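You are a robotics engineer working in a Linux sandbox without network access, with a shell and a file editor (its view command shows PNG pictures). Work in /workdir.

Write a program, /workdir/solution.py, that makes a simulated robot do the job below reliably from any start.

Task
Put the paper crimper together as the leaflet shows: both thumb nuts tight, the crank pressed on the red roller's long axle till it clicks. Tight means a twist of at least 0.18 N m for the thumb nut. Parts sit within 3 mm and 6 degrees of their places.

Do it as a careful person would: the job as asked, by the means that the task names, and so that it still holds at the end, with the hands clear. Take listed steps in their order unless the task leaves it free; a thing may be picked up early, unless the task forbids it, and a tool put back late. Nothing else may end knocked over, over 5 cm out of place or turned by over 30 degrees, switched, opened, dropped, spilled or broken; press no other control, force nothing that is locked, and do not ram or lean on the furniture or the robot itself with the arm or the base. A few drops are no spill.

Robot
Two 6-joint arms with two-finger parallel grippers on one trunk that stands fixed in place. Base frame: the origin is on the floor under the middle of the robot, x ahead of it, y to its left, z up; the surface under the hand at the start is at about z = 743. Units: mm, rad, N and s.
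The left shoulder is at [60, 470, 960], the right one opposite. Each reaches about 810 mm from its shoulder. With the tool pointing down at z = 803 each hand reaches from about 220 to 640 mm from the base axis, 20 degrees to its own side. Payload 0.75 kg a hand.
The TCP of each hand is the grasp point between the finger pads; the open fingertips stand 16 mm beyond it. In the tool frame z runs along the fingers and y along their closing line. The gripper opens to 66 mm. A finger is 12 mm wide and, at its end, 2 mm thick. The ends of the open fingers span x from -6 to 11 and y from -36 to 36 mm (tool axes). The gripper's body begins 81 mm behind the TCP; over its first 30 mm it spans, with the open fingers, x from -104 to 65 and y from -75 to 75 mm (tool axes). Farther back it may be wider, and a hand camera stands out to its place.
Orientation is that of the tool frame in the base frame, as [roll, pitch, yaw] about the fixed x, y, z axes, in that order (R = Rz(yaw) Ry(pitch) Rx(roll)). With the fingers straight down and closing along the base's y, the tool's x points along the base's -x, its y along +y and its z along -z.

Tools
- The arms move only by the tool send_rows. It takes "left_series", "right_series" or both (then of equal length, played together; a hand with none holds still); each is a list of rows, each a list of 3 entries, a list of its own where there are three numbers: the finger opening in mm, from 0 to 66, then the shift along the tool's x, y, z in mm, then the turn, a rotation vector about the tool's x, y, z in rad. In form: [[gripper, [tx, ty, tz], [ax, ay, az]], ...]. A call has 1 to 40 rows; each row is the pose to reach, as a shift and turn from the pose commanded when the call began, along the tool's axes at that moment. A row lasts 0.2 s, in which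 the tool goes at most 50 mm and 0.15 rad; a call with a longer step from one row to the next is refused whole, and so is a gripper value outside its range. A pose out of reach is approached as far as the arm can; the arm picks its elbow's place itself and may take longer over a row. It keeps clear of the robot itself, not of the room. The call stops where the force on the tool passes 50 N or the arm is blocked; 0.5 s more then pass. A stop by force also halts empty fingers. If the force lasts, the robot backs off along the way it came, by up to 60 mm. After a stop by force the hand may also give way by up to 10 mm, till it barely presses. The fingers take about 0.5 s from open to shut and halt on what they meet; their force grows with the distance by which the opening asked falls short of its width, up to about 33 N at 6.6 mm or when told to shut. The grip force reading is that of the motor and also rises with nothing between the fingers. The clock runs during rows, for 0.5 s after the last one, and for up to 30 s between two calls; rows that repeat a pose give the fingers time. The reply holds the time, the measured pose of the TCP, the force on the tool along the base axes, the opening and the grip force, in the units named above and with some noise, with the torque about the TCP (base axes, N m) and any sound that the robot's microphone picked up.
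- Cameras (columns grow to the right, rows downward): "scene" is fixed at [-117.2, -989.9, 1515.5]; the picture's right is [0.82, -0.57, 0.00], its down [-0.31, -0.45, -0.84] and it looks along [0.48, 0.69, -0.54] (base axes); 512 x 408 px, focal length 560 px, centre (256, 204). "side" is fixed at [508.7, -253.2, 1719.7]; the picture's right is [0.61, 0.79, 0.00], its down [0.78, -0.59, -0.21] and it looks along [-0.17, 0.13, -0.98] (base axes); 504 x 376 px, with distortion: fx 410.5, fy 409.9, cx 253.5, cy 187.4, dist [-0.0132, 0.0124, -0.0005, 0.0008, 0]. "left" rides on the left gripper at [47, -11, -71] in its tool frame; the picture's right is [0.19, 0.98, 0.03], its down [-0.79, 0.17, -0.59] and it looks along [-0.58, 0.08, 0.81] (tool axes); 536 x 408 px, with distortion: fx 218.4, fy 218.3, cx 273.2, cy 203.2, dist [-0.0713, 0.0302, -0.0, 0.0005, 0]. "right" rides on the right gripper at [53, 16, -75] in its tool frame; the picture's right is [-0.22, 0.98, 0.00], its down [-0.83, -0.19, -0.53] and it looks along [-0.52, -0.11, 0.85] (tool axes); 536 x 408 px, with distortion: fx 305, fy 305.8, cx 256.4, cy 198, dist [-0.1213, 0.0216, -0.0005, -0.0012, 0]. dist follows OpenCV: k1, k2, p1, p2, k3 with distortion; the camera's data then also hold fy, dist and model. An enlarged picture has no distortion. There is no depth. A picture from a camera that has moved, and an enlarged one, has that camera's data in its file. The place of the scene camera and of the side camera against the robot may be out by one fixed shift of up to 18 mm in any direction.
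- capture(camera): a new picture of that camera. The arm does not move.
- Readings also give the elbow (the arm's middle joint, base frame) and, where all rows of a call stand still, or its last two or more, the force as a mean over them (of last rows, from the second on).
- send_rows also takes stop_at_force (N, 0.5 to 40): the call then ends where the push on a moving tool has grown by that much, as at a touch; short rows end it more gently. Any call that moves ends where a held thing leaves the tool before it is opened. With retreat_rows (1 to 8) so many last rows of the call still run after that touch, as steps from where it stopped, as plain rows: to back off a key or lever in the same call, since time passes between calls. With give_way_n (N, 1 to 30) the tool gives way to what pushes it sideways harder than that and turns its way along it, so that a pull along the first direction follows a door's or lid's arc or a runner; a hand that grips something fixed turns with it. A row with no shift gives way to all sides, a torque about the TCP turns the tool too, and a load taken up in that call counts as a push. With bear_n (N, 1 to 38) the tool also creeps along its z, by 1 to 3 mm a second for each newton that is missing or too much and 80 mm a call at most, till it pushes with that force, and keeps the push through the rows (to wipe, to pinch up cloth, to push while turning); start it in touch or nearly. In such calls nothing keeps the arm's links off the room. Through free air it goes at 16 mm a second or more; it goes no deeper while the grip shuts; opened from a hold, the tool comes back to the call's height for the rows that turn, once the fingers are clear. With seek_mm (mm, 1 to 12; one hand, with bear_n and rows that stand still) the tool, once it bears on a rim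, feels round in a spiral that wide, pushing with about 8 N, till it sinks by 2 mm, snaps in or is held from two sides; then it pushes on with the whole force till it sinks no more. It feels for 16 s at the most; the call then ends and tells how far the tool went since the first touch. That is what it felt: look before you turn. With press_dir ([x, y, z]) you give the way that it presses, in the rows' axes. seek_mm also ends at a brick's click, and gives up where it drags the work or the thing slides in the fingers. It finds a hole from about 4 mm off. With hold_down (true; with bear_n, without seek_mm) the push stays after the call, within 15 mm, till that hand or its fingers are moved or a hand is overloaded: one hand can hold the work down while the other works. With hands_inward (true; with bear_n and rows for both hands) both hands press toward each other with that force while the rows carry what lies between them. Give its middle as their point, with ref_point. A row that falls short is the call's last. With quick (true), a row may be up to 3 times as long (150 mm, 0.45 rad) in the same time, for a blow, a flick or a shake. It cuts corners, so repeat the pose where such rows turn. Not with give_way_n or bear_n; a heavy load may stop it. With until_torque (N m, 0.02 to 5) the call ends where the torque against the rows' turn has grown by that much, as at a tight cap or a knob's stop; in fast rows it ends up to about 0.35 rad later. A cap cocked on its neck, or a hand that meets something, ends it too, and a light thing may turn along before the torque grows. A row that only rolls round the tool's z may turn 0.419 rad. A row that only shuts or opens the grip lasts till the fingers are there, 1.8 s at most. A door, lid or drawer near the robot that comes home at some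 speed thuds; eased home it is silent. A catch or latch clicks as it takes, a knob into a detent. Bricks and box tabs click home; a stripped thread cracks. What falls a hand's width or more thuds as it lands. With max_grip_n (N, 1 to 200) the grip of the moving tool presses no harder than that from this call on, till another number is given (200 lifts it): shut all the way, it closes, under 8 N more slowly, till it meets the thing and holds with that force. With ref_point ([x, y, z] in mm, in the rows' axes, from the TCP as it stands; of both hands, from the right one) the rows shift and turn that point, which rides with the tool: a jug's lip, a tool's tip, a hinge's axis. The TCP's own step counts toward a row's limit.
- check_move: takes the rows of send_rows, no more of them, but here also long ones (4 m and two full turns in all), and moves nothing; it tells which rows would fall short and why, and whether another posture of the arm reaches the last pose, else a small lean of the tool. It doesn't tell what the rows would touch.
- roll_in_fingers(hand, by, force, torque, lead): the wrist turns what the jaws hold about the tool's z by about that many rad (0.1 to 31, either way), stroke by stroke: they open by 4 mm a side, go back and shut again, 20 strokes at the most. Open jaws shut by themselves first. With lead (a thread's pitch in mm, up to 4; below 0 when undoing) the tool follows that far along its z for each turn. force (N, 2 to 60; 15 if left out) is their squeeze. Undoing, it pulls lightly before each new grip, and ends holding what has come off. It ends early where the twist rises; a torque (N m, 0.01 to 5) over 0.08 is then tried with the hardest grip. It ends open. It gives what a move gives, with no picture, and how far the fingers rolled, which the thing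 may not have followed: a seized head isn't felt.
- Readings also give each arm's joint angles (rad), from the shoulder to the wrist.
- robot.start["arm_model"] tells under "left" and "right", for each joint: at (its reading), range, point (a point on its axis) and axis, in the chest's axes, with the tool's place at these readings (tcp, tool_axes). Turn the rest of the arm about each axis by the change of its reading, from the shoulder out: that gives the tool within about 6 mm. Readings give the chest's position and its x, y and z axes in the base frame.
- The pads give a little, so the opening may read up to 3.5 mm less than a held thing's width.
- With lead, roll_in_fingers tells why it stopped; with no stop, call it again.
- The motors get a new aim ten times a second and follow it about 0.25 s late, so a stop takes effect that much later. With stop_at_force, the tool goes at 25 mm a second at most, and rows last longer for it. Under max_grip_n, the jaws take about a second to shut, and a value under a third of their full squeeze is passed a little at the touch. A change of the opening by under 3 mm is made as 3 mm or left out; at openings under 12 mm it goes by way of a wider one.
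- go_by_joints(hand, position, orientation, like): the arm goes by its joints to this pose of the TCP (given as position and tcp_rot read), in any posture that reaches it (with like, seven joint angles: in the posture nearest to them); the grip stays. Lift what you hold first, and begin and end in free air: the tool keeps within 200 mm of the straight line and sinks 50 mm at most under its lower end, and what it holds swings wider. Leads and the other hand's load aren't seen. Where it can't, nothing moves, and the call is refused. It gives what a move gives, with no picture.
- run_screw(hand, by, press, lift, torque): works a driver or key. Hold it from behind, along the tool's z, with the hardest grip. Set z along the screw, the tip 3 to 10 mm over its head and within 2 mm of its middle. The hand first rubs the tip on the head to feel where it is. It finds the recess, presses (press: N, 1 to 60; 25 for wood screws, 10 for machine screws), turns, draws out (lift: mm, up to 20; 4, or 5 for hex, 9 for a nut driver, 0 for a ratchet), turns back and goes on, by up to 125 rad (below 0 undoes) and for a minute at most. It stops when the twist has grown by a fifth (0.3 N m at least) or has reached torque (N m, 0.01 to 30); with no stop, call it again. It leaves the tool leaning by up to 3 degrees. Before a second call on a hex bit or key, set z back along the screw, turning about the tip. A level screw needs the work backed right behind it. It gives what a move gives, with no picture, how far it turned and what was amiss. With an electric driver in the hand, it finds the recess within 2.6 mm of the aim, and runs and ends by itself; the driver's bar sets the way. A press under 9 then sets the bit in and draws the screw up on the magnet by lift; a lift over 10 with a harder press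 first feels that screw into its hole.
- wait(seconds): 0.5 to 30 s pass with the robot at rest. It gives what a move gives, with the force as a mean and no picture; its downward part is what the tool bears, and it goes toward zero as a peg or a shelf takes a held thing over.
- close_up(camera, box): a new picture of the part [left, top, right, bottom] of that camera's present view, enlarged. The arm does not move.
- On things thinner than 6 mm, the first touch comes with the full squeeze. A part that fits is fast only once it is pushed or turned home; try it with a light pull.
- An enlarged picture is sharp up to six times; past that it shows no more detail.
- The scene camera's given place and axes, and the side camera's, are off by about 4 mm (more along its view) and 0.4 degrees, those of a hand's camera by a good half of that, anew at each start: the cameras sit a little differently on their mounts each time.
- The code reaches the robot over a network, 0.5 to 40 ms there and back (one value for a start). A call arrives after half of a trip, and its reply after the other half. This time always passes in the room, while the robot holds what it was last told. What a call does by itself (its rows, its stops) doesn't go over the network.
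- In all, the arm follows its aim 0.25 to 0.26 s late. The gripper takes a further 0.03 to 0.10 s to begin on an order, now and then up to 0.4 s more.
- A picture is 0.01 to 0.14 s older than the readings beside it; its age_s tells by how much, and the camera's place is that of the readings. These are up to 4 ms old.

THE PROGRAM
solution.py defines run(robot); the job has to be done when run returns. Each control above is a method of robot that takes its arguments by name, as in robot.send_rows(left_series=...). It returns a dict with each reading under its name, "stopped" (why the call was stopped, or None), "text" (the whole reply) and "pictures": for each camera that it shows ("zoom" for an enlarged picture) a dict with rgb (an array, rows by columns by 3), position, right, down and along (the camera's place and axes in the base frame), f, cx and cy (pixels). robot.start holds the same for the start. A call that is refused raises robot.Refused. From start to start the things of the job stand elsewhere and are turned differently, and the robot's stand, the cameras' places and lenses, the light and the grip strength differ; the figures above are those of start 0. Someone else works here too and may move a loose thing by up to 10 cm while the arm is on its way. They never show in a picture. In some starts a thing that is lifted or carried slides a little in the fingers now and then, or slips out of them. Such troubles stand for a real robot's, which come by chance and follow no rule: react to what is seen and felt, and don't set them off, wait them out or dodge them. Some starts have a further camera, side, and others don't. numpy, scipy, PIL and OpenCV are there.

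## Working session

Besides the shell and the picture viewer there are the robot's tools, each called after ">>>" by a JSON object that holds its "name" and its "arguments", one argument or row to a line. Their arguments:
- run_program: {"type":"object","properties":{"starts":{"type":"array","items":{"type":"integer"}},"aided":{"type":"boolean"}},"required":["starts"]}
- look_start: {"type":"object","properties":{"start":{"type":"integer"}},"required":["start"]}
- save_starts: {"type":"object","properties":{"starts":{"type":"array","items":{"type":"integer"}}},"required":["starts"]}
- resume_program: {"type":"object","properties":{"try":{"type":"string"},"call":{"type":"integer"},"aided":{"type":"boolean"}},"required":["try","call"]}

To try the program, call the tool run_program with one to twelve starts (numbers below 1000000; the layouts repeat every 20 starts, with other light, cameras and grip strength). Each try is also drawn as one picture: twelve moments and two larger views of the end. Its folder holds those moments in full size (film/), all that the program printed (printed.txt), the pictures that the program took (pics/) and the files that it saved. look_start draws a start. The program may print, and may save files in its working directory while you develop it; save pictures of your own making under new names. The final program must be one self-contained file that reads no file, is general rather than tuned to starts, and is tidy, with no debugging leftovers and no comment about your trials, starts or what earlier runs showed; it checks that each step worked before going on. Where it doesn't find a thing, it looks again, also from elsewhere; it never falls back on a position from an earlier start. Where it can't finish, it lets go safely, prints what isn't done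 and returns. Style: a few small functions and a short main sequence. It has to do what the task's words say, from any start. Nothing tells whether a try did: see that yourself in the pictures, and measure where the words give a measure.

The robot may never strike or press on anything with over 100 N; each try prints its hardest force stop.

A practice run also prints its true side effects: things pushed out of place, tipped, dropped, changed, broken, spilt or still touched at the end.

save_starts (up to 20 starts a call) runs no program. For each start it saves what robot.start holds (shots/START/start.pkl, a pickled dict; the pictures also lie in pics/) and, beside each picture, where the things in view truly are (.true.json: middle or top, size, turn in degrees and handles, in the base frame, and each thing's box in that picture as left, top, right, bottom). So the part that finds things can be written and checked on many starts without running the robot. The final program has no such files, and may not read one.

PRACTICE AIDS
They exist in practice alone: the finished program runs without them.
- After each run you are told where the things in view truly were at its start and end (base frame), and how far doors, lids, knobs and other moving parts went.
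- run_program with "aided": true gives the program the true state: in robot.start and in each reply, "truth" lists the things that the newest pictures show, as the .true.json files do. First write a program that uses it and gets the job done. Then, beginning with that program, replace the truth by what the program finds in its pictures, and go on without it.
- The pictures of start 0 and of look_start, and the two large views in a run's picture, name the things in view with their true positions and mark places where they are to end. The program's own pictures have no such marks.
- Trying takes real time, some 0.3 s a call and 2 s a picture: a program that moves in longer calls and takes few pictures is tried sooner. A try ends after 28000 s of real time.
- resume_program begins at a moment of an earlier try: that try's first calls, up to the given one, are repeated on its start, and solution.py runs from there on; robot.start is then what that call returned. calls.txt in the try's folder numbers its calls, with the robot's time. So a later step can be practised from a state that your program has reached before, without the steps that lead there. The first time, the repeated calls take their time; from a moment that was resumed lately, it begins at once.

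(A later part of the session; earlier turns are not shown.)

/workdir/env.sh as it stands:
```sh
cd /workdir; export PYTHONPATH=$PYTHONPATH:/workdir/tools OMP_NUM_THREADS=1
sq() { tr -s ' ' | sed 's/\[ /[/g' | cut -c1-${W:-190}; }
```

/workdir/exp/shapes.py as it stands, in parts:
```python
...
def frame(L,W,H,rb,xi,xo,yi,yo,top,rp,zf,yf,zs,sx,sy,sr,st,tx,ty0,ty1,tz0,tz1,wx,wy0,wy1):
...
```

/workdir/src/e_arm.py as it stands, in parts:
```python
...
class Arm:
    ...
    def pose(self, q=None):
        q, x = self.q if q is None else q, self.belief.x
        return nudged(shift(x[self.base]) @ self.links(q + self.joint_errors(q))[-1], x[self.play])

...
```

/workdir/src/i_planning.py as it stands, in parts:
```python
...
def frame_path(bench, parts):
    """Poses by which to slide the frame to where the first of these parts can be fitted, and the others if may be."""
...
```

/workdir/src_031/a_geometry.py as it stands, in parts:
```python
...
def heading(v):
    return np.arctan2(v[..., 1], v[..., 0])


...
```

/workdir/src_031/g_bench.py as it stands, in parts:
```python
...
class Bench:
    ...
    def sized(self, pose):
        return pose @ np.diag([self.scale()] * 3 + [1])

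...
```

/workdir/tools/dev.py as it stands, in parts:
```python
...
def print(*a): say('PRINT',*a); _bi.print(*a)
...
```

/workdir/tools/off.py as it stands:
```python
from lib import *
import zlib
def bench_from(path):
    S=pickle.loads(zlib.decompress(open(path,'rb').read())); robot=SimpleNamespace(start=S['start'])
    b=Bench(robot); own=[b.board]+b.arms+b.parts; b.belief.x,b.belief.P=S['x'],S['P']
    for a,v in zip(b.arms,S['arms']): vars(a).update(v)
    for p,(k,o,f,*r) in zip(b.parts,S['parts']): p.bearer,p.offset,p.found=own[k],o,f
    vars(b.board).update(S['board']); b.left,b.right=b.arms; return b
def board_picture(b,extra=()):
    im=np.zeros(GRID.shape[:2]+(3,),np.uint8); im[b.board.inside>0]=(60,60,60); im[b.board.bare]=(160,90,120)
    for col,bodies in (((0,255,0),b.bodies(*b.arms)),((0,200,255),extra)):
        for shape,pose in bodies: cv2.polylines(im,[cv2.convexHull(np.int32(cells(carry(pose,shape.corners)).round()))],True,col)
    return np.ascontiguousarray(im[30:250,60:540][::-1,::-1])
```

>>> {"name": "run_program", "arguments": {
  "starts": [241,242,243,244,245,246,247,248,249,251,256,259]
}}

```text
start 241: the program ran to its end; ended at 1218 s after 770 calls; force stops 0; side effects: none; picture: runs/039_start241/film.png
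truly, at the start (base frame, mm): crimper frame middle [373.0, 33.0, 803.0], turned -165.0 degrees; red fluted roller middle [344.0, 256.0, 754.0], turned -108.0 degrees; yellow fluted roller middle [425.0, 278.0, 754.0], turned 8.0 degrees; bearing block middle [578.0, 14.0, 751.0], turned -130.0 degrees; bearing block middle [356.0, 146.0, 751.0], turned -97.0 degrees; top bridge middle [600.0, -127.0, 751.0], turned 128.0 degrees; thumb nut middle [490.0, -142.0, 746.0], turned -146.0 degrees; thumb nut middle [632.0, -76.0, 746.0], turned 44.0 degrees; hand crank middle [525.0, 273.0, 748.0], turned -54.0 degrees; purple project board middle [460.0, 57.0, 739.0], turned -81.0 degrees
truly, at the end (base frame, mm): crimper frame middle [382.0, -30.0, 803.0], turned 122.0 degrees; red fluted roller middle [377.0, -23.0, 790.0], turned 32.0 degrees; yellow fluted roller middle [382.0, -30.0, 818.0], turned 32.0 degrees; bearing block middle [349.0, 22.0, 833.0], turned -58.0 degrees; bearing block middle [415.0, -82.0, 833.0], turned -58.0 degrees; top bridge middle [382.0, -30.0, 849.0], turned -58.0 degrees; thumb nut middle [425.0, -76.0, 860.0], turned -68.0 degrees; thumb nut middle [340.0, 16.0, 860.0], turned -179.0 degrees; hand crank middle [319.0, 42.0, 794.0], turned -148.0 degrees

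start 242: the program ran to its end; ended at 1310 s after 881 calls; force stops 0; side effects: none; picture: runs/039_start242/film.png
truly, at the start (base frame, mm): crimper frame middle [368.0, -196.0, 812.0], turned 56.0 degrees; red fluted roller middle [379.0, 205.0, 761.0], turned -3.0 degrees; yellow fluted roller middle [467.0, 199.0, 761.0], turned 33.0 degrees; bearing block middle [541.0, -27.0, 758.0], turned -132.0 degrees; bearing block middle [237.0, -268.0, 758.0], turned 114.0 degrees; top bridge middle [471.0, -264.0, 758.0], turned 91.0 degrees; thumb nut middle [300.0, 47.0, 753.0], turned -45.0 degrees; thumb nut middle [260.0, -153.0, 753.0], turned -111.0 degrees; hand crank middle [537.0, 182.0, 755.0], turned 141.0 degrees; purple project board middle [427.0, -32.0, 745.0], turned -100.0 degrees; crimper leaflet middle [743.0, -67.0, 870.0], turned -94.0 degrees
truly, at the end (base frame, mm): crimper frame middle [314.0, -82.0, 812.0], turned 104.0 degrees; red fluted roller middle [312.0, -73.0, 799.0], turned 14.0 degrees; yellow fluted roller middle [314.0, -83.0, 828.0], turned -166.0 degrees; bearing block middle [298.0, -20.0, 844.0], turned -76.0 degrees; bearing block middle [329.0, -145.0, 844.0], turned 104.0 degrees; top bridge middle [315.0, -82.0, 861.0], turned 104.0 degrees; thumb nut middle [341.0, -142.0, 871.0], turned -140.0 degrees; thumb nut middle [287.0, -22.0, 871.0], turned 151.0 degrees; hand crank middle [275.0, 10.0, 803.0], turned -166.0 degrees
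Trouble: the left arm stopped: stopped in row 4 (left hand): the held thing left the tool; the commanded pose is now the measured one
Trouble: the first nut isn't where it was

start 243: the program ran to its end; ended at 1117 s after 735 calls; force stops 0; side effects: none; picture: runs/039_start243/film.png
truly, at the start (base frame, mm): crimper frame middle [362.0, 81.0, 804.0], turned 104.0 degrees; red fluted roller middle [303.0, 250.0, 755.0], turned 21.0 degrees; yellow fluted roller middle [383.0, 280.0, 755.0], turned 14.0 degrees; bearing block middle [516.0, -163.0, 752.0], turned 123.0 degrees; bearing block middle [454.0, -239.0, 752.0], turned -59.0 degrees; top bridge middle [593.0, -142.0, 752.0], turned 91.0 degrees; thumb nut middle [369.0, -182.0, 747.0], turned 125.0 degrees; thumb nut middle [490.0, -243.0, 747.0], turned 105.0 degrees; hand crank middle [487.0, 311.0, 749.0], turned -148.0 degrees; purple project board middle [440.0, 62.0, 740.0], turned -75.0 degrees
truly, at the end (base frame, mm): crimper frame middle [355.0, -27.0, 804.0], turned 116.0 degrees; red fluted roller middle [351.0, -19.0, 791.0], turned 26.0 degrees; yellow fluted roller middle [355.0, -28.0, 819.0], turned 26.0 degrees; bearing block middle [328.0, 28.0, 835.0], turned 116.0 degrees; bearing block middle [382.0, -83.0, 835.0], turned -64.0 degrees; top bridge middle [355.0, -27.0, 851.0], turned 116.0 degrees; thumb nut middle [392.0, -78.0, 862.0], turned -142.0 degrees; thumb nut middle [318.0, 24.0, 862.0], turned -148.0 degrees; hand crank middle [299.0, 52.0, 795.0], turned -154.0 degrees

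start 244: the program ran to its end; ended at 1642 s after 1055 calls; force stops 0; side effects: crimper board was pushed out of place; picture: runs/039_start244/film.png
truly, at the start (base frame, mm): crimper frame middle [424.0, 5.0, 805.0], turned -133.0 degrees; red fluted roller middle [356.0, 230.0, 755.0], turned 7.0 degrees; yellow fluted roller middle [442.0, 241.0, 755.0], turned 0.0 degrees; bearing block middle [461.0, -88.0, 753.0], turned 12.0 degrees; bearing block middle [561.0, -2.0, 753.0], turned 61.0 degrees; top bridge middle [544.0, -208.0, 752.0], turned -89.0 degrees; thumb nut middle [445.0, -293.0, 747.0], turned -79.0 degrees; thumb nut middle [406.0, -294.0, 747.0], turned -144.0 degrees; hand crank middle [555.0, 225.0, 749.0], turned 24.0 degrees; purple project board middle [445.0, 11.0, 740.0], turned -89.0 degrees; crimper leaflet middle [763.0, 71.0, 865.0], turned -77.0 degrees
truly, at the end (base frame, mm): crimper frame middle [463.0, 127.0, 805.0], turned -123.0 degrees; red fluted roller middle [458.0, 118.0, 792.0], turned 147.0 degrees; yellow fluted roller middle [463.0, 126.0, 821.0], turned -33.0 degrees; bearing block middle [498.0, 180.0, 836.0], turned -123.0 degrees; bearing block middle [429.0, 74.0, 836.0], turned -123.0 degrees; top bridge middle [464.0, 127.0, 853.0], turned 57.0 degrees; thumb nut middle [438.0, 68.0, 864.0], turned 148.0 degrees; thumb nut middle [488.0, 186.0, 864.0], turned -22.0 degrees; hand crank middle [424.0, 35.0, 792.0], turned -33.0 degrees

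start 245: the program ran to its end; ended at 1384 s after 902 calls; force stops 0; side effects: none; picture: runs/039_start245/film.png
truly, at the start (base frame, mm): crimper frame middle [449.0, -101.0, 811.0], turned 59.0 degrees; red fluted roller middle [456.0, 128.0, 761.0], turned -9.0 degrees; yellow fluted roller middle [541.0, 116.0, 761.0], turned -10.0 degrees; bearing block middle [334.0, 28.0, 748.0], turned -111.0 degrees; bearing block middle [453.0, -399.0, 759.0], turned -36.0 degrees; top bridge middle [526.0, -337.0, 759.0], turned -104.0 degrees; thumb nut middle [326.0, -360.0, 754.0], turned -70.0 degrees; thumb nut middle [465.0, -337.0, 754.0], turned 172.0 degrees; hand crank middle [626.0, 106.0, 756.0], turned 92.0 degrees; purple project board middle [487.0, -104.0, 747.0], turned -104.0 degrees
truly, at the end (base frame, mm): crimper frame middle [396.0, -57.0, 811.0], turned 93.0 degrees; red fluted roller middle [396.0, -48.0, 798.0], turned 3.0 degrees; yellow fluted roller middle [396.0, -57.0, 826.0], turned 3.0 degrees; bearing block middle [400.0, -119.0, 842.0], turned -87.0 degrees; bearing block middle [393.0, 5.0, 842.0], turned -87.0 degrees; top bridge middle [397.0, -57.0, 858.0], turned -87.0 degrees; thumb nut middle [382.0, 5.0, 868.0], turned 146.0 degrees; thumb nut middle [411.0, -118.0, 868.0], turned 111.0 degrees; hand crank middle [375.0, 38.0, 797.0], turned -177.0 degrees
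Trouble: the first nut isn't where it was
Trouble: the frame isn't where it was

start 246: the program ran to its end; ended at 1216 s after 772 calls; force stops 0; side effects: none; picture: runs/039_start246/film.png
truly, at the start (base frame, mm): crimper frame middle [433.0, -115.0, 823.0], turned 126.0 degrees; red fluted roller middle [355.0, 117.0, 773.0], turned -3.0 degrees; yellow fluted roller middle [442.0, 113.0, 773.0], turned -10.0 degrees; bearing block middle [271.0, -367.0, 770.0], turned 85.0 degrees; bearing block middle [381.0, -338.0, 770.0], turned 148.0 degrees; top bridge middle [484.0, -325.0, 770.0], turned 96.0 degrees; thumb nut middle [240.0, -267.0, 765.0], turned -179.0 degrees; thumb nut middle [232.0, -343.0, 765.0], turned 53.0 degrees; hand crank middle [518.0, 84.0, 767.0], turned 90.0 degrees; purple project board middle [406.0, -114.0, 758.0], turned -99.0 degrees; crimper leaflet middle [737.0, -120.0, 882.0], turned -93.0 degrees
truly, at the end (base frame, mm): crimper frame middle [310.0, -95.0, 823.0], turned 104.0 degrees; red fluted roller middle [308.0, -86.0, 810.0], turned 14.0 degrees; yellow fluted roller middle [310.0, -95.0, 839.0], turned -166.0 degrees; bearing block middle [295.0, -34.0, 854.0], turned 104.0 degrees; bearing block middle [325.0, -156.0, 854.0], turned 104.0 degrees; top bridge middle [310.0, -95.0, 871.0], turned 104.0 degrees; thumb nut middle [337.0, -153.0, 881.0], turned 129.0 degrees; thumb nut middle [284.0, -36.0, 881.0], turned -26.0 degrees; hand crank middle [272.0, -4.0, 814.0], turned -166.0 degrees

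start 247: the program ran to its end; ended at 1088 s after 730 calls; force stops 0; side effects: none; picture: runs/039_start247/film.png
truly, at the start (base frame, mm): crimper frame middle [525.0, 29.0, 820.0], turned 91.0 degrees; red fluted roller middle [338.0, 153.0, 770.0], turned 20.0 degrees; yellow fluted roller middle [418.0, 184.0, 770.0], turned 14.0 degrees; bearing block middle [449.0, -179.0, 768.0], turned -170.0 degrees; bearing block middle [522.0, -150.0, 768.0], turned -101.0 degrees; top bridge middle [595.0, -228.0, 767.0], turned 109.0 degrees; thumb nut middle [589.0, -108.0, 763.0], turned -47.0 degrees; thumb nut middle [366.0, -192.0, 763.0], turned -155.0 degrees; hand crank middle [523.0, 211.0, 765.0], turned -128.0 degrees; purple project board middle [475.0, -35.0, 756.0], turned -75.0 degrees
truly, at the end (base frame, mm): crimper frame middle [371.0, -27.0, 820.0], turned 116.0 degrees; red fluted roller middle [368.0, -19.0, 807.0], turned 26.0 degrees; yellow fluted roller middle [371.0, -27.0, 835.0], turned -154.0 degrees; bearing block middle [398.0, -83.0, 850.0], turned 116.0 degrees; bearing block middle [344.0, 29.0, 850.0], turned -64.0 degrees; top bridge middle [371.0, -27.0, 867.0], turned 116.0 degrees; thumb nut middle [334.0, 24.0, 877.0], turned -61.0 degrees; thumb nut middle [408.0, -78.0, 877.0], turned 160.0 degrees; hand crank middle [316.0, 53.0, 811.0], turned -154.0 degrees

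start 248: the program ran to its end; ended at 1261 s after 826 calls; force stops 0; side effects: none; picture: runs/039_start248/film.png
truly, at the start (base frame, mm): crimper frame middle [414.0, -206.0, 815.0], turned 65.0 degrees; red fluted roller middle [367.0, 272.0, 763.0], turned 7.0 degrees; yellow fluted roller middle [456.0, 278.0, 763.0], turned 0.0 degrees; bearing block middle [589.0, -196.0, 761.0], turned -179.0 degrees; bearing block middle [506.0, -51.0, 761.0], turned 132.0 degrees; top bridge middle [533.0, -165.0, 760.0], turned 84.0 degrees; thumb nut middle [379.0, 16.0, 756.0], turned 57.0 degrees; thumb nut middle [302.0, -151.0, 756.0], turned -99.0 degrees; hand crank middle [537.0, 262.0, 757.0], turned 109.0 degrees; purple project board middle [448.0, 43.0, 748.0], turned -92.0 degrees; crimper leaflet middle [774.0, 11.0, 872.0], turned -81.0 degrees
truly, at the end (base frame, mm): crimper frame middle [362.0, -106.0, 815.0], turned 120.0 degrees; red fluted roller middle [358.0, -99.0, 802.0], turned 30.0 degrees; yellow fluted roller middle [363.0, -107.0, 831.0], turned -150.0 degrees; bearing block middle [330.0, -50.0, 847.0], turned 120.0 degrees; bearing block middle [395.0, -163.0, 847.0], turned 120.0 degrees; top bridge middle [363.0, -106.0, 864.0], turned 120.0 degrees; thumb nut middle [320.0, -56.0, 875.0], turned -148.0 degrees; thumb nut middle [405.0, -157.0, 875.0], turned 130.0 degrees; hand crank middle [299.0, -28.0, 797.0], turned -150.0 degrees
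Trouble: the red roller doesn't go in
Trouble: the left arm stopped: stopped in row 19 (left hand): the held thing left the tool; the commanded pose is now the measured one

start 249: the program ran to its end; ended at 1226 s after 813 calls; force stops 0; side effects: none; picture: runs/039_start249/film.png
truly, at the start (base frame, mm): crimper frame middle [453.0, -51.0, 815.0], turned -12.0 degrees; red fluted roller middle [377.0, 222.0, 765.0], turned 19.0 degrees; yellow fluted roller middle [292.0, 202.0, 765.0], turned 22.0 degrees; bearing block middle [349.0, -300.0, 762.0], turned 73.0 degrees; bearing block middle [477.0, -177.0, 762.0], turned -39.0 degrees; top bridge middle [528.0, -214.0, 762.0], turned -83.0 degrees; thumb nut middle [294.0, -115.0, 757.0], turned 127.0 degrees; thumb nut middle [346.0, -213.0, 757.0], turned -124.0 degrees; hand crank middle [470.0, 252.0, 759.0], turned 70.0 degrees; purple project board middle [405.0, -7.0, 750.0], turned -83.0 degrees; crimper leaflet middle [682.0, 58.0, 874.0], turned -81.0 degrees
truly, at the end (base frame, mm): crimper frame middle [366.0, -39.0, 815.0], turned 117.0 degrees; red fluted roller middle [361.0, -31.0, 802.0], turned 27.0 degrees; yellow fluted roller middle [365.0, -39.0, 831.0], turned 27.0 degrees; bearing block middle [394.0, -95.0, 846.0], turned 117.0 degrees; bearing block middle [337.0, 18.0, 846.0], turned -63.0 degrees; top bridge middle [366.0, -38.0, 863.0], turned -63.0 degrees; thumb nut middle [326.0, 12.0, 874.0], turned 108.0 degrees; thumb nut middle [405.0, -90.0, 874.0], turned -177.0 degrees; hand crank middle [307.0, 41.0, 806.0], turned -153.0 degrees
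Trouble: the crank isn't where it was

start 251: the program ran to its end; ended at 1328 s after 897 calls; force stops 0; side effects: none; picture: runs/039_start251/film.png
truly, at the start (base frame, mm): crimper frame middle [541.0, -9.0, 805.0], turned -64.0 degrees; red fluted roller middle [329.0, 211.0, 754.0], turned 13.0 degrees; yellow fluted roller middle [413.0, 235.0, 754.0], turned 10.0 degrees; bearing block middle [440.0, -4.0, 752.0], turned 174.0 degrees; bearing block middle [645.0, -230.0, 752.0], turned -69.0 degrees; top bridge middle [584.0, -215.0, 749.0], turned 51.0 degrees; thumb nut middle [299.0, 55.0, 747.0], turned -62.0 degrees; thumb nut middle [363.0, -229.0, 747.0], turned 89.0 degrees; hand crank middle [499.0, 268.0, 748.0], turned 148.0 degrees; purple project board middle [452.0, 6.0, 739.0], turned -80.0 degrees
truly, at the end (base frame, mm): crimper frame middle [350.0, -79.0, 805.0], turned 103.0 degrees; red fluted roller middle [347.0, -69.0, 792.0], turned 13.0 degrees; yellow fluted roller middle [349.0, -79.0, 821.0], turned 13.0 degrees; bearing block middle [335.0, -16.0, 836.0], turned 103.0 degrees; bearing block middle [364.0, -141.0, 836.0], turned -77.0 degrees; top bridge middle [350.0, -78.0, 853.0], turned 103.0 degrees; thumb nut middle [324.0, -19.0, 864.0], turned 19.0 degrees; thumb nut middle [375.0, -138.0, 864.0], turned 136.0 degrees; hand crank middle [312.0, 14.0, 796.0], turned -167.0 degrees
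Trouble: the fingers don't get round the bridge
Trouble: the crank isn't where it was

start 256: the program ran to its end; ended at 846 s after 475 calls; force stops 0; side effects: none; picture: runs/039_start256/film.png
truly, at the start (base frame, mm): crimper frame middle [317.0, -143.0, 805.0], turned -155.0 degrees; red fluted roller middle [287.0, 31.0, 757.0], turned -10.0 degrees; yellow fluted roller middle [370.0, 19.0, 757.0], turned -66.0 degrees; bearing block middle [429.0, -478.0, 743.0], turned 47.0 degrees; bearing block middle [248.0, -292.0, 754.0], turned -1.0 degrees; top bridge middle [343.0, -410.0, 754.0], turned -89.0 degrees; thumb nut middle [429.0, -277.0, 749.0], turned 175.0 degrees; thumb nut middle [417.0, -392.0, 749.0], turned -142.0 degrees; hand crank middle [448.0, -18.0, 751.0], turned 10.0 degrees; purple project board middle [315.0, -196.0, 742.0], turned -105.0 degrees; crimper leaflet middle [624.0, -206.0, 867.0], turned -106.0 degrees
truly, at the end (base frame, mm): crimper frame middle [271.0, -157.0, 805.0], turned -106.0 degrees; red fluted roller middle [268.0, -166.0, 793.0], turned 164.0 degrees; yellow fluted roller middle [271.0, -156.0, 820.0], turned -16.0 degrees; bearing block middle [429.0, -478.0, 743.0], turned 47.0 degrees; bearing block middle [248.0, -292.0, 754.0], turned -1.0 degrees; top bridge middle [343.0, -410.0, 754.0], turned -89.0 degrees; thumb nut middle [429.0, -277.0, 749.0], turned 175.0 degrees; thumb nut middle [417.0, -392.0, 749.0], turned -142.0 degrees; hand crank middle [448.0, -18.0, 751.0], turned 10.0 degrees; purple project board middle [315.0, -196.0, 742.0], turned -105.0 degrees
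Trouble: no hand can take the part to its seat
Trouble: no hand can take the part to its seat
Trouble: no hand can take the part to its seat
Trouble: no hand can take the part to its seat
Trouble: no hand can take the part to its seat
Trouble: no hand can take the part to its seat
Not fitted: first block, second block, bridge, first nut, second nut, crank

start 259: the program ran to its end; ended at 1288 s after 834 calls; force stops 0; side effects: none; picture: runs/039_start259/film.png
truly, at the start (base frame, mm): crimper frame middle [384.0, 52.0, 803.0], turned 10.0 degrees; red fluted roller middle [401.0, 299.0, 753.0], turned 170.0 degrees; yellow fluted roller middle [488.0, 293.0, 753.0], turned 43.0 degrees; bearing block middle [348.0, -102.0, 750.0], turned -77.0 degrees; bearing block middle [463.0, -12.0, 750.0], turned 42.0 degrees; top bridge middle [489.0, -171.0, 750.0], turned 81.0 degrees; thumb nut middle [537.0, -178.0, 745.0], turned 135.0 degrees; thumb nut middle [568.0, -118.0, 745.0], turned 15.0 degrees; hand crank middle [570.0, 270.0, 747.0], turned 4.0 degrees; purple project board middle [448.0, 65.0, 738.0], turned -100.0 degrees
truly, at the end (base frame, mm): crimper frame middle [355.0, 66.0, 803.0], turned 107.0 degrees; red fluted roller middle [353.0, 74.0, 791.0], turned 18.0 degrees; yellow fluted roller middle [355.0, 65.0, 819.0], turned -162.0 degrees; bearing block middle [336.0, 126.0, 835.0], turned 107.0 degrees; bearing block middle [374.0, 5.0, 835.0], turned -73.0 degrees; top bridge middle [356.0, 66.0, 852.0], turned 107.0 degrees; thumb nut middle [325.0, 123.0, 862.0], turned -55.0 degrees; thumb nut middle [385.0, 9.0, 862.0], turned 176.0 degrees; hand crank middle [326.0, 159.0, 774.0], turned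 -161.0 degrees
```

```bash
. /workdir/env.sh; cd /workdir; tools/ev 39 244 | cut -c1-150; echo; tools/ev 39 256 | cut -c1-150
```

```text
[102] SLIDE [428 5] -133 to [538 350] 90 28
[139] SLID [502 234] 135
[144] SLIDE [502 233] 147 to [512 338] 105 8
[160] SLID [491 245] 123
[167] MISSED False red roller by left ['0.04/1.00', '0.05/1.00', '0.07/1.00']
[170] MISSED False red roller by left ['0.03/0.96', '0.03/0.99', '0.02/0.96']
[173] MISSED False red roller by left ['0.03/1.00', '0.03/1.00', '0.03/1.00']
[176] MISSED False red roller by left ['0.03/1.00', '0.03/1.00', '0.03/1.00']
[185] PLAN red roller left [525 399.1 758.1] lean [0 0] [0 23.2] seat [490 245]
[232] MISSED False yellow roller by left ['0.06/0.73', '0.06/0.68', '0.07/0.83']
[235] MISSED False yellow roller by left ['0.30/0.45', '0.30/0.46', '0.05/0.55']
[238] MISSED False yellow roller by left ['0.04/0.78', '0.05/0.75', '0.07/0.79']
[241] MISSED False yellow roller by left ['0.06/0.77', '0.08/0.74', '0.07/0.74']
[252] PLAN yellow roller left [607.5 370.4 757] lean [0 0] [0 -0] seat [491 246]
[302] MISSED False first block by right ['0.07/1.00', '0.09/1.00', '0.10/1.00']
[305] MISSED False first block by right ['0.09/1.00', '0.11/1.00', '0.10/1.00']
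[308] MISSED False first block by right ['0.07/1.00', '0.07/1.00', '0.07/1.00']
[311] MISSED False first block by right ['0.05/1.00', '0.06/1.00', '0.06/1.00']
[322] PLAN first block left [546 19.9 753.7] lean [0.7 36.6] [0 36.6] seat [530 196]
[369] MISSED False second block by right ['0.08/1.00', '0.08/1.00', '0.10/1.00']
[372] MISSED False second block by right ['0.09/1.00', '0.11/1.00', '0.12/1.00']
[375] MISSED False second block by right ['0.08/1.00', '0.08/1.00', '0.09/1.00']
[378] MISSED False second block by right ['0.05/1.00', '0.05/1.00', '0.09/1.00']
[389] PLAN second block left [663.8 81.1 753.8] lean [-27.1 24.7] [0 36.6] seat [453 295]
[446] MISSED False bridge by right ['0.09/1.00', '0.21/1.00', '0.05/0.99']
[449] MISSED False bridge by right ['0.08/1.00', '0.06/1.00', '0.06/1.00']
[452] MISSED False bridge by right ['0.15/1.00', '0.17/1.00', '0.06/1.00']
[455] MISSED False bridge by right ['0.09/1.00', '0.10/0.97', '0.07/1.00']
[461] PLAN bridge right [599.8 -116 752.7] lean [-6.3 -27.8] [0 -28.5] place [438 38]
[483] PLAN bridge left [438.8 38.2 745.9] lean [0 -0] [0 -0] seat [492 246]
[530] MISSED False first nut by right ['0.09/1.00', '0.19/1.00', '0.18/1.00']
[533] MISSED False first nut by right ['0.12/1.00', '0.11/1.00', '0.13/1.00']
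[536] MISSED False first nut by right ['0.10/1.00', '0.10/1.00', '0.18/1.00']
[539] MISSED False first nut by right ['0.08/1.00', '0.07/1.00', '0.12/1.00']
[548] PLAN first nut right [483.9 -176.5 748.2] lean [-9.8 -16.8] [-9.7 -16.9] place [350 88]
[578] PLAN first nut left [354.6 83.6 746.6] lean [0 0] [0 0] seat [443 287]
[702] SLIDE [488 242] 131 to [462 125] -120 14
[732] SLID [461 125] -120
[741] MISSED False second nut by right ['0.09/1.00', '0.11/1.00', '0.09/1.00']
[744] MISSED False second nut by right ['0.15/1.00', '0.15/1.00', '0.16/1.00']
[747] MISSED False second nut by right ['0.07/1.00', '0.07/1.00', '0.08/1.00']
[750] MISSED False second nut by right ['0.10/1.00', '0.10/1.00', '0.10/1.00']
[759] PLAN second nut right [446.3 -169.1 747.8] lean [0 0] [0 -0] place [350 -112]
[782] PLAN second nut left [351.5 -111.9 748.1] lean [-10 16.8] [0 -19.5] seat [483 184]
[943] MISSED False crank by left ['0.05/1.00', '0.05/1.00', '0.08/1.00']
[946] MISSED False crank by left ['0.03/1.00', '0.03/1.00', '0.03/1.00']
[949] MISSED False crank by left ['0.03/1.00', '0.03/1.00', '0.04/1.00']
[952] MISSED False crank by left ['0.04/1.00', '0.05/1.00', '0.03/1.00']
[967] PLAN crank left [689.9 313.2 750.2] lean [-16.2 6.9] [-14.5 9.9] place [412 0]
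[997] PLAN crank right [412.1 -1.8 750] lean [0.3 -28.5] [28.5 -0] seat [422 55]
[1034] TEXT : [0.5, 1.0, 0.3]|heard: snap| 2 (right hand): it sank and bears again, or is held from two sides*

[112] SLIDE [321 -140] -155 to [262 -150] -105 5
[133] SLID [260 -152] -105
[138] SLIDE [260 -152] -105 to [275 -150] -105 1
[155] SLID [275 -154] -105
[165] PLAN red roller right [291.5 43.6 759.5] lean [-0.1 -0.2] [0 23.2] seat [275 -154]
[218] PLAN yellow roller right [372.2 25 760.9] lean [4.6 -10.7] [0 0] seat [275 -154]
[288] PRINT Trouble: no hand can take the part to its seat
[323] PRINT Trouble: no hand can take the part to its seat
[358] PRINT Trouble: no hand can take the part to its seat
[393] PRINT Trouble: no hand can take the part to its seat
[428] PRINT Trouble: no hand can take the part to its seat
[463] PRINT Trouble: no hand can take the part to its seat
[463] PRINT Not fitted: first block, second block, bridge, first nut, second nut, crank
```

View /workdir/runs/039_start244/film.png

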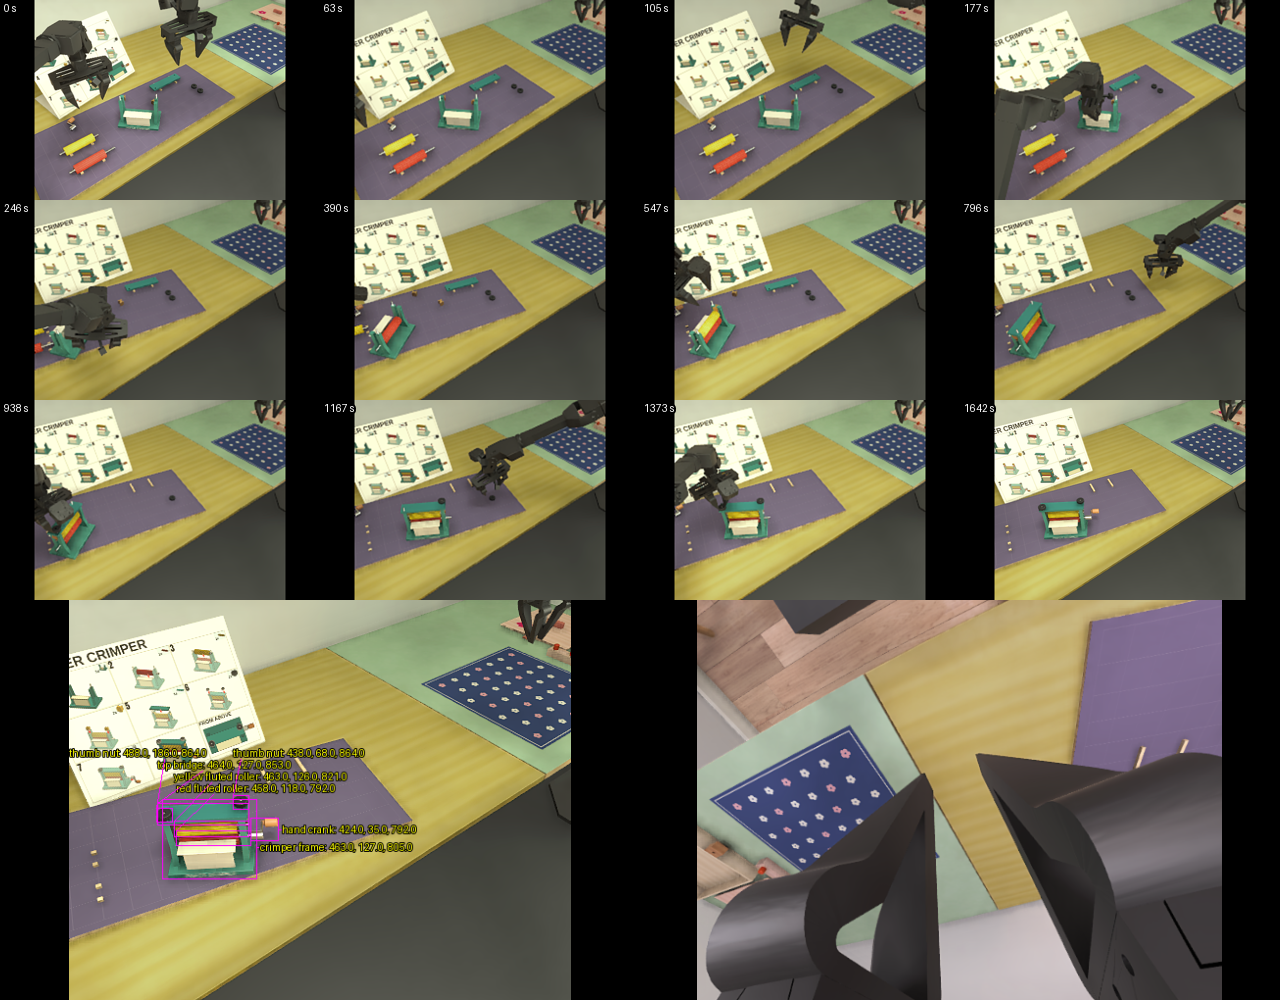

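View /workdir/runs/039_start256/film.png

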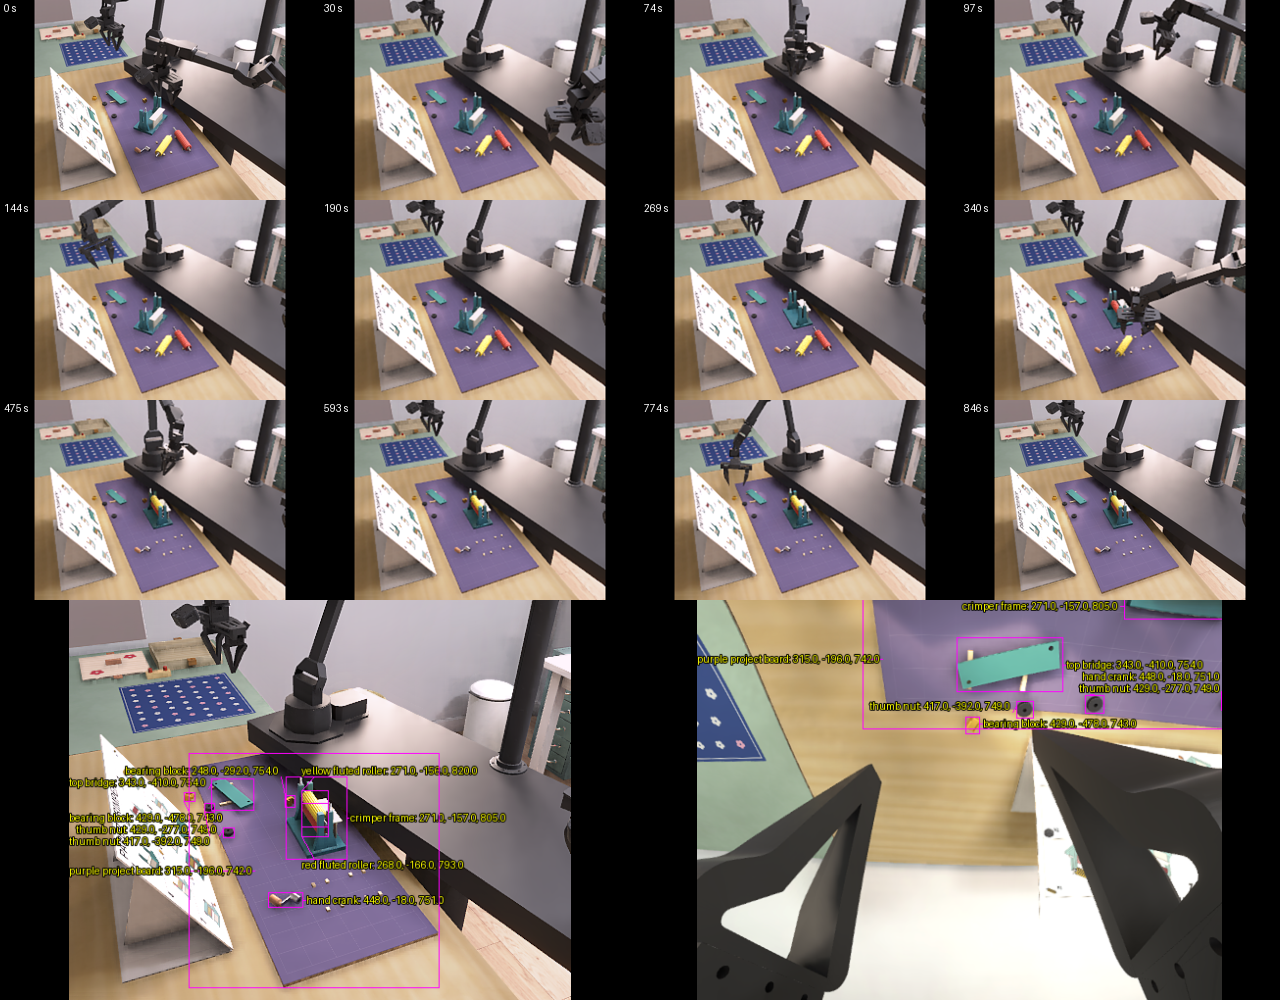

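```bash
. /workdir/env.sh; cd /workdir; tools/lg 39 244 100 162 | cut -c1-120; ls runs/039_start244/*.pkl; cat > exp/t44.py <<'E'
import sys; sys.path+=['/workdir/tools']
from off import *
b=bench_from(sys.argv[1]); parts=[p for p in [b.red,b.yellow,*b.blocks,b.bridge,*b.nuts,b.crank] if p.bearer is b.board]
for p in b.parts: print(p.name,p.pose()[:3,3].round(),round(np.degrees(heading(p.pose()[:3,0]))))
path=frame_path(b,parts); print([(T[:2,3].round().tolist(),round(np.degrees(heading(T[:3,0])))) for T in path])
cv2.imwrite('/workdir/view/a.png',cv2.resize(board_picture(b,[(b.frame.shape,b.sized(T)) for T in path[::2]+path[-1:]]),None,fx=2,fy=2,interpolation=0))
E
python exp/t44.py runs/039_start244/snap_at_redroller.pkl
```

```text
[101] examine first nut [450. -295. 748.] 0.84 1.00
[101] saw nut met 0.84 shown 1.00 chi 0 off [-0. -0. 6.2 -0.5 0.7 -0.]
[102] examine second nut [410. -295. 748.] 0.79 1.00
[102] saw nut met 0.79 shown 1.00 chi 0 off [0. -0. 6.4 -0.8 0.5 -0.]
[102] SNAP at_redroller 102
[102] SLIDE [428. 5.] -133 to [538. 350.] 90 28
[106] saw frame met 0.76 shown 0.72 chi 3 off [-0.5 0.6 -0.1 0.2 -0.1 0.]
[107] glide [0.8 0.3 -3.2 0.5 0.4 0.1] [-0. -1. 2.]
[108] saw frame met 0.83 shown 0.50 chi 4 off [-0. -0.2 -0.1 0.1 -0.1 -0.2]
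[109] glide [1.1 0.1 -0.1 0.1 -0.3 -0.] [-1. 2. 2.]
[110] glide [0.2 -0.6 -0.7 -0.1 -0.3 -0.] [1. -2. 3.]
[111] glide [0.1 0.3 -1.4 -0.1 0.2 -0.2] [-1. 2. 2.]
[112] glide [-0.7 2.4 -1.3 0.6 0.2 0.5] [7. -8. -2.]
[113] glide [-0.5 -0.8 0.1 -0.1 0.2 -0.2] [0. -1. -3.]
[114] grip 29.5
[115] glide [0.2 -0. -1.3 0. -0. -0.2] [8. -10. 0.]
[116] glide [-1.8 -2.8 -1.4 -0.1 -0.2 0.1] [10. -15. 1.]
[117] glide [-4.3 -4. -1.4 -0.1 -0.1 -1.2] [9. -14. 1.]
[118] glide [-3.7 -3.8 -1.5 -0.1 0.1 -1.2] [9. -14. -0.]
[119] glide [-4.5 -2.8 -1.4 0.2 0.2 -0.4] [6. -12. -0.]
[120] glide [-3.4 -2.1 -1.5 0.2 0.2 -0.4] [6. -11. -0.]
[121] glide [1.4 4.2 -1.7 0. 0.4 0.1] [4. -6. -5.]
[122] glide [3.2 2.9 -1.8 0.5 0.5 0.5] [9. -11. -2.]
[123] glide [0.9 2.2 -1.9 0.4 0.2 1.] [8. -10. -3.]
[124] glide [1. 2.3 -1.8 0.1 0.1 0.5] [9. -10. -3.]
[125] glide [0.1 -2. -1.6 -0.2 -0.2 -1.1] [12. -13. -8.]
[126] glide [-1. -8.5 3. -0.9 -0.6 -2.5] [12. -16. -13.]
[127] glide [-2.9 -11.5 7.8 -1.2 -1.5 -2.3] [10. -17. -10.]
[128] glide [-4.6 -8.6 5.7 -0.8 -0.2 -1.1] [6. -13. -8.]
[129] glide [-9.4 -2.2 -1.4 0.6 1.4 0.8] [-8. -3. -3.]
[130] glide [-2.2 5.9 -1.4 0.4 0.9 3.5] [-11. 0. -0.]
[131] glide [-4.6 6.9 -1.4 0.8 1.2 4.] [-20. 5. 3.]
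[132] glide [0.4 9.4 -1.8 0.5 0.9 3.4] [-24. 7. 5.]
[133] glide [-1.5 -10.6 -1.7 -1.1 -0.3 1.1] [-16. -2. -2.]
[134] glide [-1.2 -7.8 -0.7 -0.6 -0.4 -0.4] [-12. -3. -4.]
[137] glide [-0.9 0.1 -1.7 0.4 0.1 0.2] [-0. 0. -5.]
[138] glide [-0.9 0.2 -2.2 0.4 0.1 0.4] [-1. -0. -4.]
[139] glide [-0.1 0.1 -0.7 -0.1 0.2 -0.2] [-0. -0. -4.]
[139] SLID [502. 234.] 135
[141] saw frame met 0.79 shown 0.95 chi 12 off [0.3 0.7 -0.1 0.1 -0.2 11.8]
[142] rate frame [89 12]
[144] SLIDE [502. 233.] 147 to [512. 338.] 105 8
[146] saw frame met 0.77 shown 0.67 chi 1 off [0. 0.1 0.3 0.2 -0.2 -0.]
[147] glide [0.2 -0.9 1.4 -0. -0.3 -0.2] [2. -0. 3.]
[148] saw frame met 0.80 shown 0.49 chi 4 off [-0.3 -0.2 0.1 0. -0.1 -0.]
[149] glide [0.7 0.5 0.5 -0.3 -0. 0.4] [2. -1. 3.]
[150] glide [-0.2 0.2 -0.6 0.3 0.5 -0.1] [0. 0. 3.]
[151] glide [0.3 -0.1 0.1 0. -0. 0.] [1. 0. 2.]
[152] grip 29.5
[153] glide [-1.3 0.7 -2.8 0.2 0.3 0.3] [2. -0. -8.]
[154] glide [-8.8 -17.1 -3.1 -0.9 1. 3.9] [6. -10. -5.]
[155] glide [-14.5 -26.4 -1.5 -1. 1.1 1.8] [-9. -8. -9.]
[158] glide [-0.9 0.2 -2. -0.1 0.3 -0.2] [8. -3. -4.]
[159] glide [-0.1 0.3 -1.2 -0.1 -0. -0.2] [2. -1. -4.]
[160] glide [-0.8 -0.2 -1. 0.1 0.2 0.1] [1. -0. -4.]
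[160] SLID [491. 245.] 123
[162] saw frame met 0.81 shown 0.94 chi 3 off [2.4 1.8 -0.6 0.2 -0.1 4.7]
runs/039_start244/log.pkl
runs/039_start244/snap_at_bridge.pkl
runs/039_start244/snap_at_crank.pkl
runs/039_start244/snap_at_firstblock.pkl
runs/039_start244/snap_at_firstnut.pkl
runs/039_start244/snap_at_redroller.pkl
runs/039_start244/snap_at_secondblock.pkl
runs/039_start244/snap_at_secondnut.pkl
runs/039_start244/snap_at_yellowroller.pkl
frame [428.   5. 742.] -133
red roller [360. 239. 757.] -89
yellow roller [445. 240. 757.] 91
bridge [ 549. -206.  749.] 91
crank [538. 230. 751.] -66
first block [464. -88. 754.] -168
second block [564.  -2. 754.] 60
first nut [ 448. -295.  750.] 1
second nut [ 409. -296.  750.] 2
[([425.0, 12.0], -135), ([425.0, 25.0], -135), ([425.0, 38.0], -135), ([425.0, 50.0], -135), ([425.0, 62.0], -135), ([425.0, 75.0], -135), ([425.0, 88.0], -135), ([425.0, 100.0], -135), ([425.0, 112.0], -135), ([425.0, 125.0], -135), ([425.0, 138.0], -135), ([425.0, 150.0], -135), ([425.0, 162.0], -135), ([438.0, 175.0], -150), ([450.0, 188.0], -165), ([462.0, 200.0], 180), ([475.0, 212.0], 165), ([488.0, 225.0], 150), ([500.0, 238.0], 135), ([512.0, 250.0], 120), ([512.0, 262.0], 120), ([512.0, 275.0], 120), ([512.0, 288.0], 120), ([512.0, 300.0], 120), ([512.0, 312.0], 120), ([512.0, 325.0], 120), ([525.0, 338.0], 105), ([538.0, 350.0], 90)]
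```

View /workdir/view/a.png

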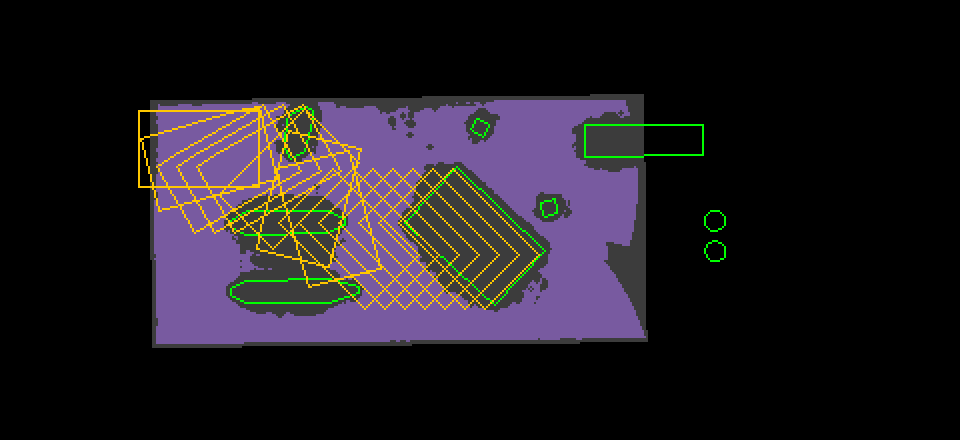

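```bash
. /workdir/env.sh; cd /workdir; sed -n 1,50p src/c_vision.py; cat tools/show.py | head -40; cat tools/lib.py; tools/lg 39 244 0 100 | grep -n examine | cut -c1-80 | head -30; ls runs/039_start244/pics | head -5
```

```text
# ------------------------------------------------------------------------------------------------------ vision

# Weights on log red, green and blue that make a paint stand out from the board and the table.
TINTS = {TEAL: (-1, 1, 0), RED: (1, -1, 0), YELLOW: (0, 1, -1), BRASS: (0.2, 0.8, -1), ORANGE: (1, -0.3, -0.7),
         BLACK: (0, 0, -1)}
HUES = {TEAL: 3.1, RED: -0.1, YELLOW: -1.45, BRASS: -1.1, ORANGE: -0.8}


class View:
    """A picture without distortion. Poses of shapes are given in its camera's axes."""

    def __init__(self, picture):
        self.rgb = picture["rgb"].astype(np.float32) + 15
        self.size = np.array(self.rgb.shape[1::-1])
        self.f, self.centre = picture["f"], np.array([picture["cx"], picture["cy"]]) - 0.5
        self.logs = np.log(cv2.GaussianBlur(self.rgb, (0, 0), 0.8))

    @cached_property
    def colour_bins(self):
        r, g, b = np.moveaxis(self.logs, 2, 0)
        bins = ((r - g) * 16 + 24, (b - g) * 16 + 24, (self.logs.max(2) - 2.7) * 7)
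        return np.ravel_multi_index([x.astype(int) for x in bins], (48, 48, 21), mode="clip").astype(np.float32)

    def pixels(self, points):
        return self.centre + self.f * points[..., :2] / np.maximum(points[..., 2:], 1e-3)

    def rays(self, pixels):
        return np.concatenate([(pixels - self.centre) / self.f, np.ones(pixels.shape[:-1] + (1,))], -1)

    def holds(self, pixels):
        return ((pixels > 3) & (pixels < self.size - 4)).all(-1)

    def tint(self, paint):
        return self.logs @ np.float32(TINTS[paint])


def sample(image, pixels, how=cv2.INTER_LINEAR):
    return cv2.remap(image, pixels.astype(np.float32), None, how, borderMode=cv2.BORDER_REPLICATE)


def contour(view, shape, T, hidden, most=360):
    """The shape's edge points in the picture, with their normals and the pixels that a mm makes across them."""
    points, along, out, paints = shape.outline(inv(T)[:3, 3])
    keep = np.flatnonzero(view.holds(view.pixels(carry(T, points))) & ~hidden(carry(T, points)))
    shown = len(keep) / max(len(points), 1)
    keep = keep[np.linspace(0, len(keep) - 1, min(most, len(keep))).astype(int)]
    points, along, out = points[keep], along[keep], out[keep]
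    at = view.pixels(carry(T, points))
    tangent = unit(view.pixels(carry(T, points + 0.1 * along)) - at)
    normal = tangent[:, ::-1] * (1, -1)
import sys; sys.path+=['/workdir/tools']
from lib import *
SH={'frame':FRAME,'red':RED_ROLLER,'yellow':YELLOW_ROLLER,'block':BLOCK,'bridge':BRIDGE,'nut':NUT,'crank':CRANK}
def shape_of(n): return next((v.shape for k,v in SH.items() if k in n),None)
if __name__=='__main__':
    ims=[];lab=[];cols=3;sc=1;raw=False
    raw='raw' in sys.argv
    for a in sys.argv[1:]:
        if a=='raw': continue
        if a[0]=='c': cols=int(a[1:]); sc=min(1,3/cols); continue
        r,s,cs=a.split(':'); D=load(f'/workdir/runs/{int(r):03d}_start{s}')
        for c in map(int,cs.split(',')):
            F=[f for f in D['fits'] if f['call']==c and shape_of(f['name'])]; it=[]
            if F and not raw:
                f=max(F,key=lambda f:f['met']+f['used']); it=[(shape_of(f['name']),f['pose']),(shape_of(f['name']),f['expected'])][:1 if f['used'] else 2]
            ims.append(draw(View(picture(D,c)),it)); lab.append(f"{s}:{c} "+(f"{f['met']:.2f}" if it else ''))
    sheet(ims,min(cols,len(ims)),'/workdir/view/a.png',sc,lab)
import glob
_src=''.join(open(f).read()+'\n\n' for f in sorted(glob.glob('/workdir/src/[a-y]_*.py')))
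open('/tmp/_lib_src.py','w').write(_src)
exec(compile(_src,'/tmp/_lib_src.py','exec'))
import pickle,sys,time
from sheet import sheet
np.set_printoptions(precision=2,suppress=True,linewidth=200,legacy='1.25')
def campose(p):
    T=np.eye(4); T[:3,:3]=np.array([p['right'],p['down'],p['along']]).T; return placed(turn(turn_vector(T)),np.array(p['position']))
def draw(view,items,z=1,crop=None):
    im=cv2.resize((view.rgb-15).astype(np.uint8)[...,::-1],None,fx=z,fy=z,interpolation=cv2.INTER_CUBIC).copy()
    for k,(M,T) in enumerate(items):
        for u in view.pixels(carry(T,M.outline(inv(T)[:3,3])[0])):
            if np.abs(u).max()<3000: cv2.circle(im,tuple((((u+.5)*z-.5)*16).astype(int)),int(9*z),[(0,0,255),(0,255,0),(255,255,0)][k%3],-1,cv2.LINE_AA,4)
    if crop:
        M,T=items[0]; u=view.pixels(carry(T,M.corners))*z; c=(u.min(0)+u.max(0))/2; h=int(min(np.ptp(u,axis=0).max()*1.15,900*z))
        im=cv2.resize(cv2.getRectSubPix(im,(h,h),tuple(c)),(crop,crop),interpolation=cv2.INTER_AREA)
    return im
def shots(word,pat='runs/005_*'):
    for d in sorted(glob.glob(pat)):
        D=pickle.load(open(d+'/log.pkl','rb')); n=int(d.split('start')[1])
        s=[t for t in D['start']['truth'] if 'board' in t['name']][0]['size'][0]/840
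        last=D['start']
        for e in D['log']:
            if e['call']=='send_rows': last=e['reply']
            if e['call']=='close_up' and word in e['note']['name']:
                yield dict(n=n,s=s,cam=e['args']['camera'],t=e['note'],pic=e['reply']['pictures']['zoom'],read=last,start=D['start'])
def load(d): 
    D=pickle.load(open(d+'/log.pkl','rb')); D['dir']=d
    files=sorted(f for f in glob.glob(d+'/pics/*.png') if '/000_' not in f); files.sort(key=lambda f:int(f.split('/')[-1].split('_')[0]))
    D['files']=dict(zip([k+1 for k,e in enumerate(D['log']) if e['reply']['pictures']][::-1],files[::-1]))
    return D
def picture(D,call):
    p=dict(list(D['log'][call-1]['reply']['pictures'].values())[0]); p['rgb']=cv2.imread(D['files'][call])[...,::-1]; return p
3:[9] examine frame [535. -218. 756.] 0.00 0.00
4:[10] examine frame [388. -35. 756.] 0.82 1.00
12:[31] examine red roller [365. 198. 748.] 0.77 1.00
14:[32] examine yellow roller [452. 195. 748.] 0.69 0.88
16:[33] examine crank [405. 420. 748.] 0.00 0.00
17:[34] examine crank [538. 422. 748.] 0.00 0.00
18:[35] examine crank [372. 420. 748.] 0.00 0.00
19:[36] examine first block [405. 420. 748.] 0.24 1.00
20:[37] examine first block [565. 422. 748.] 0.25 1.00
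21:[38] examine first block [478. 420. 748.] 0.22 1.00
22:[39] examine first nut [478. 420. 748.] 0.00 0.00
23:[40] examine first nut [442. 420. 748.] 0.00 0.00
24:[41] examine first nut [535. 420. 748.] 0.00 0.00
25:[44] examine crank [578. 222. 748.] 0.64 1.00
27:[45] examine first block [482. 422. 748.] 0.29 1.00
28:[46] examine first block [570. 422. 748.] 0.28 1.00
29:[47] examine first block [542. 422. 748.] 0.28 1.00
30:[48] examine first nut [482. 420. 748.] 0.00 0.00
31:[49] examine first nut [540. 420. 748.] 0.00 0.00
32:[50] examine first nut [570. 420. 748.] 0.00 0.00
33:[53] examine first block [465. -95. 748.] 0.80 1.00
35:[54] examine second block [570. -5. 748.] 0.70 1.00
37:[55] examine first nut [630. 142. 748.] 0.14 1.00
38:[58] examine first nut [260. -18. 748.] 0.00 0.00
39:[59] examine first nut [260. 38. 748.] 0.00 0.00
40:[60] examine first nut [280. 18. 748.] 0.00 0.00
41:[65] examine bridge [550. -158. 748.] 0.62 0.83
42:[66] examine first nut [525. -178. 748.] 0.27 1.00
43:[69] examine bridge [550. -155. 748.] 0.85 0.89
45:[70] examine first nut [522. -175. 748.] 0.31 0.72
000_left.json
000_left.png
000_right.json
000_right.png
000_scene.json
```

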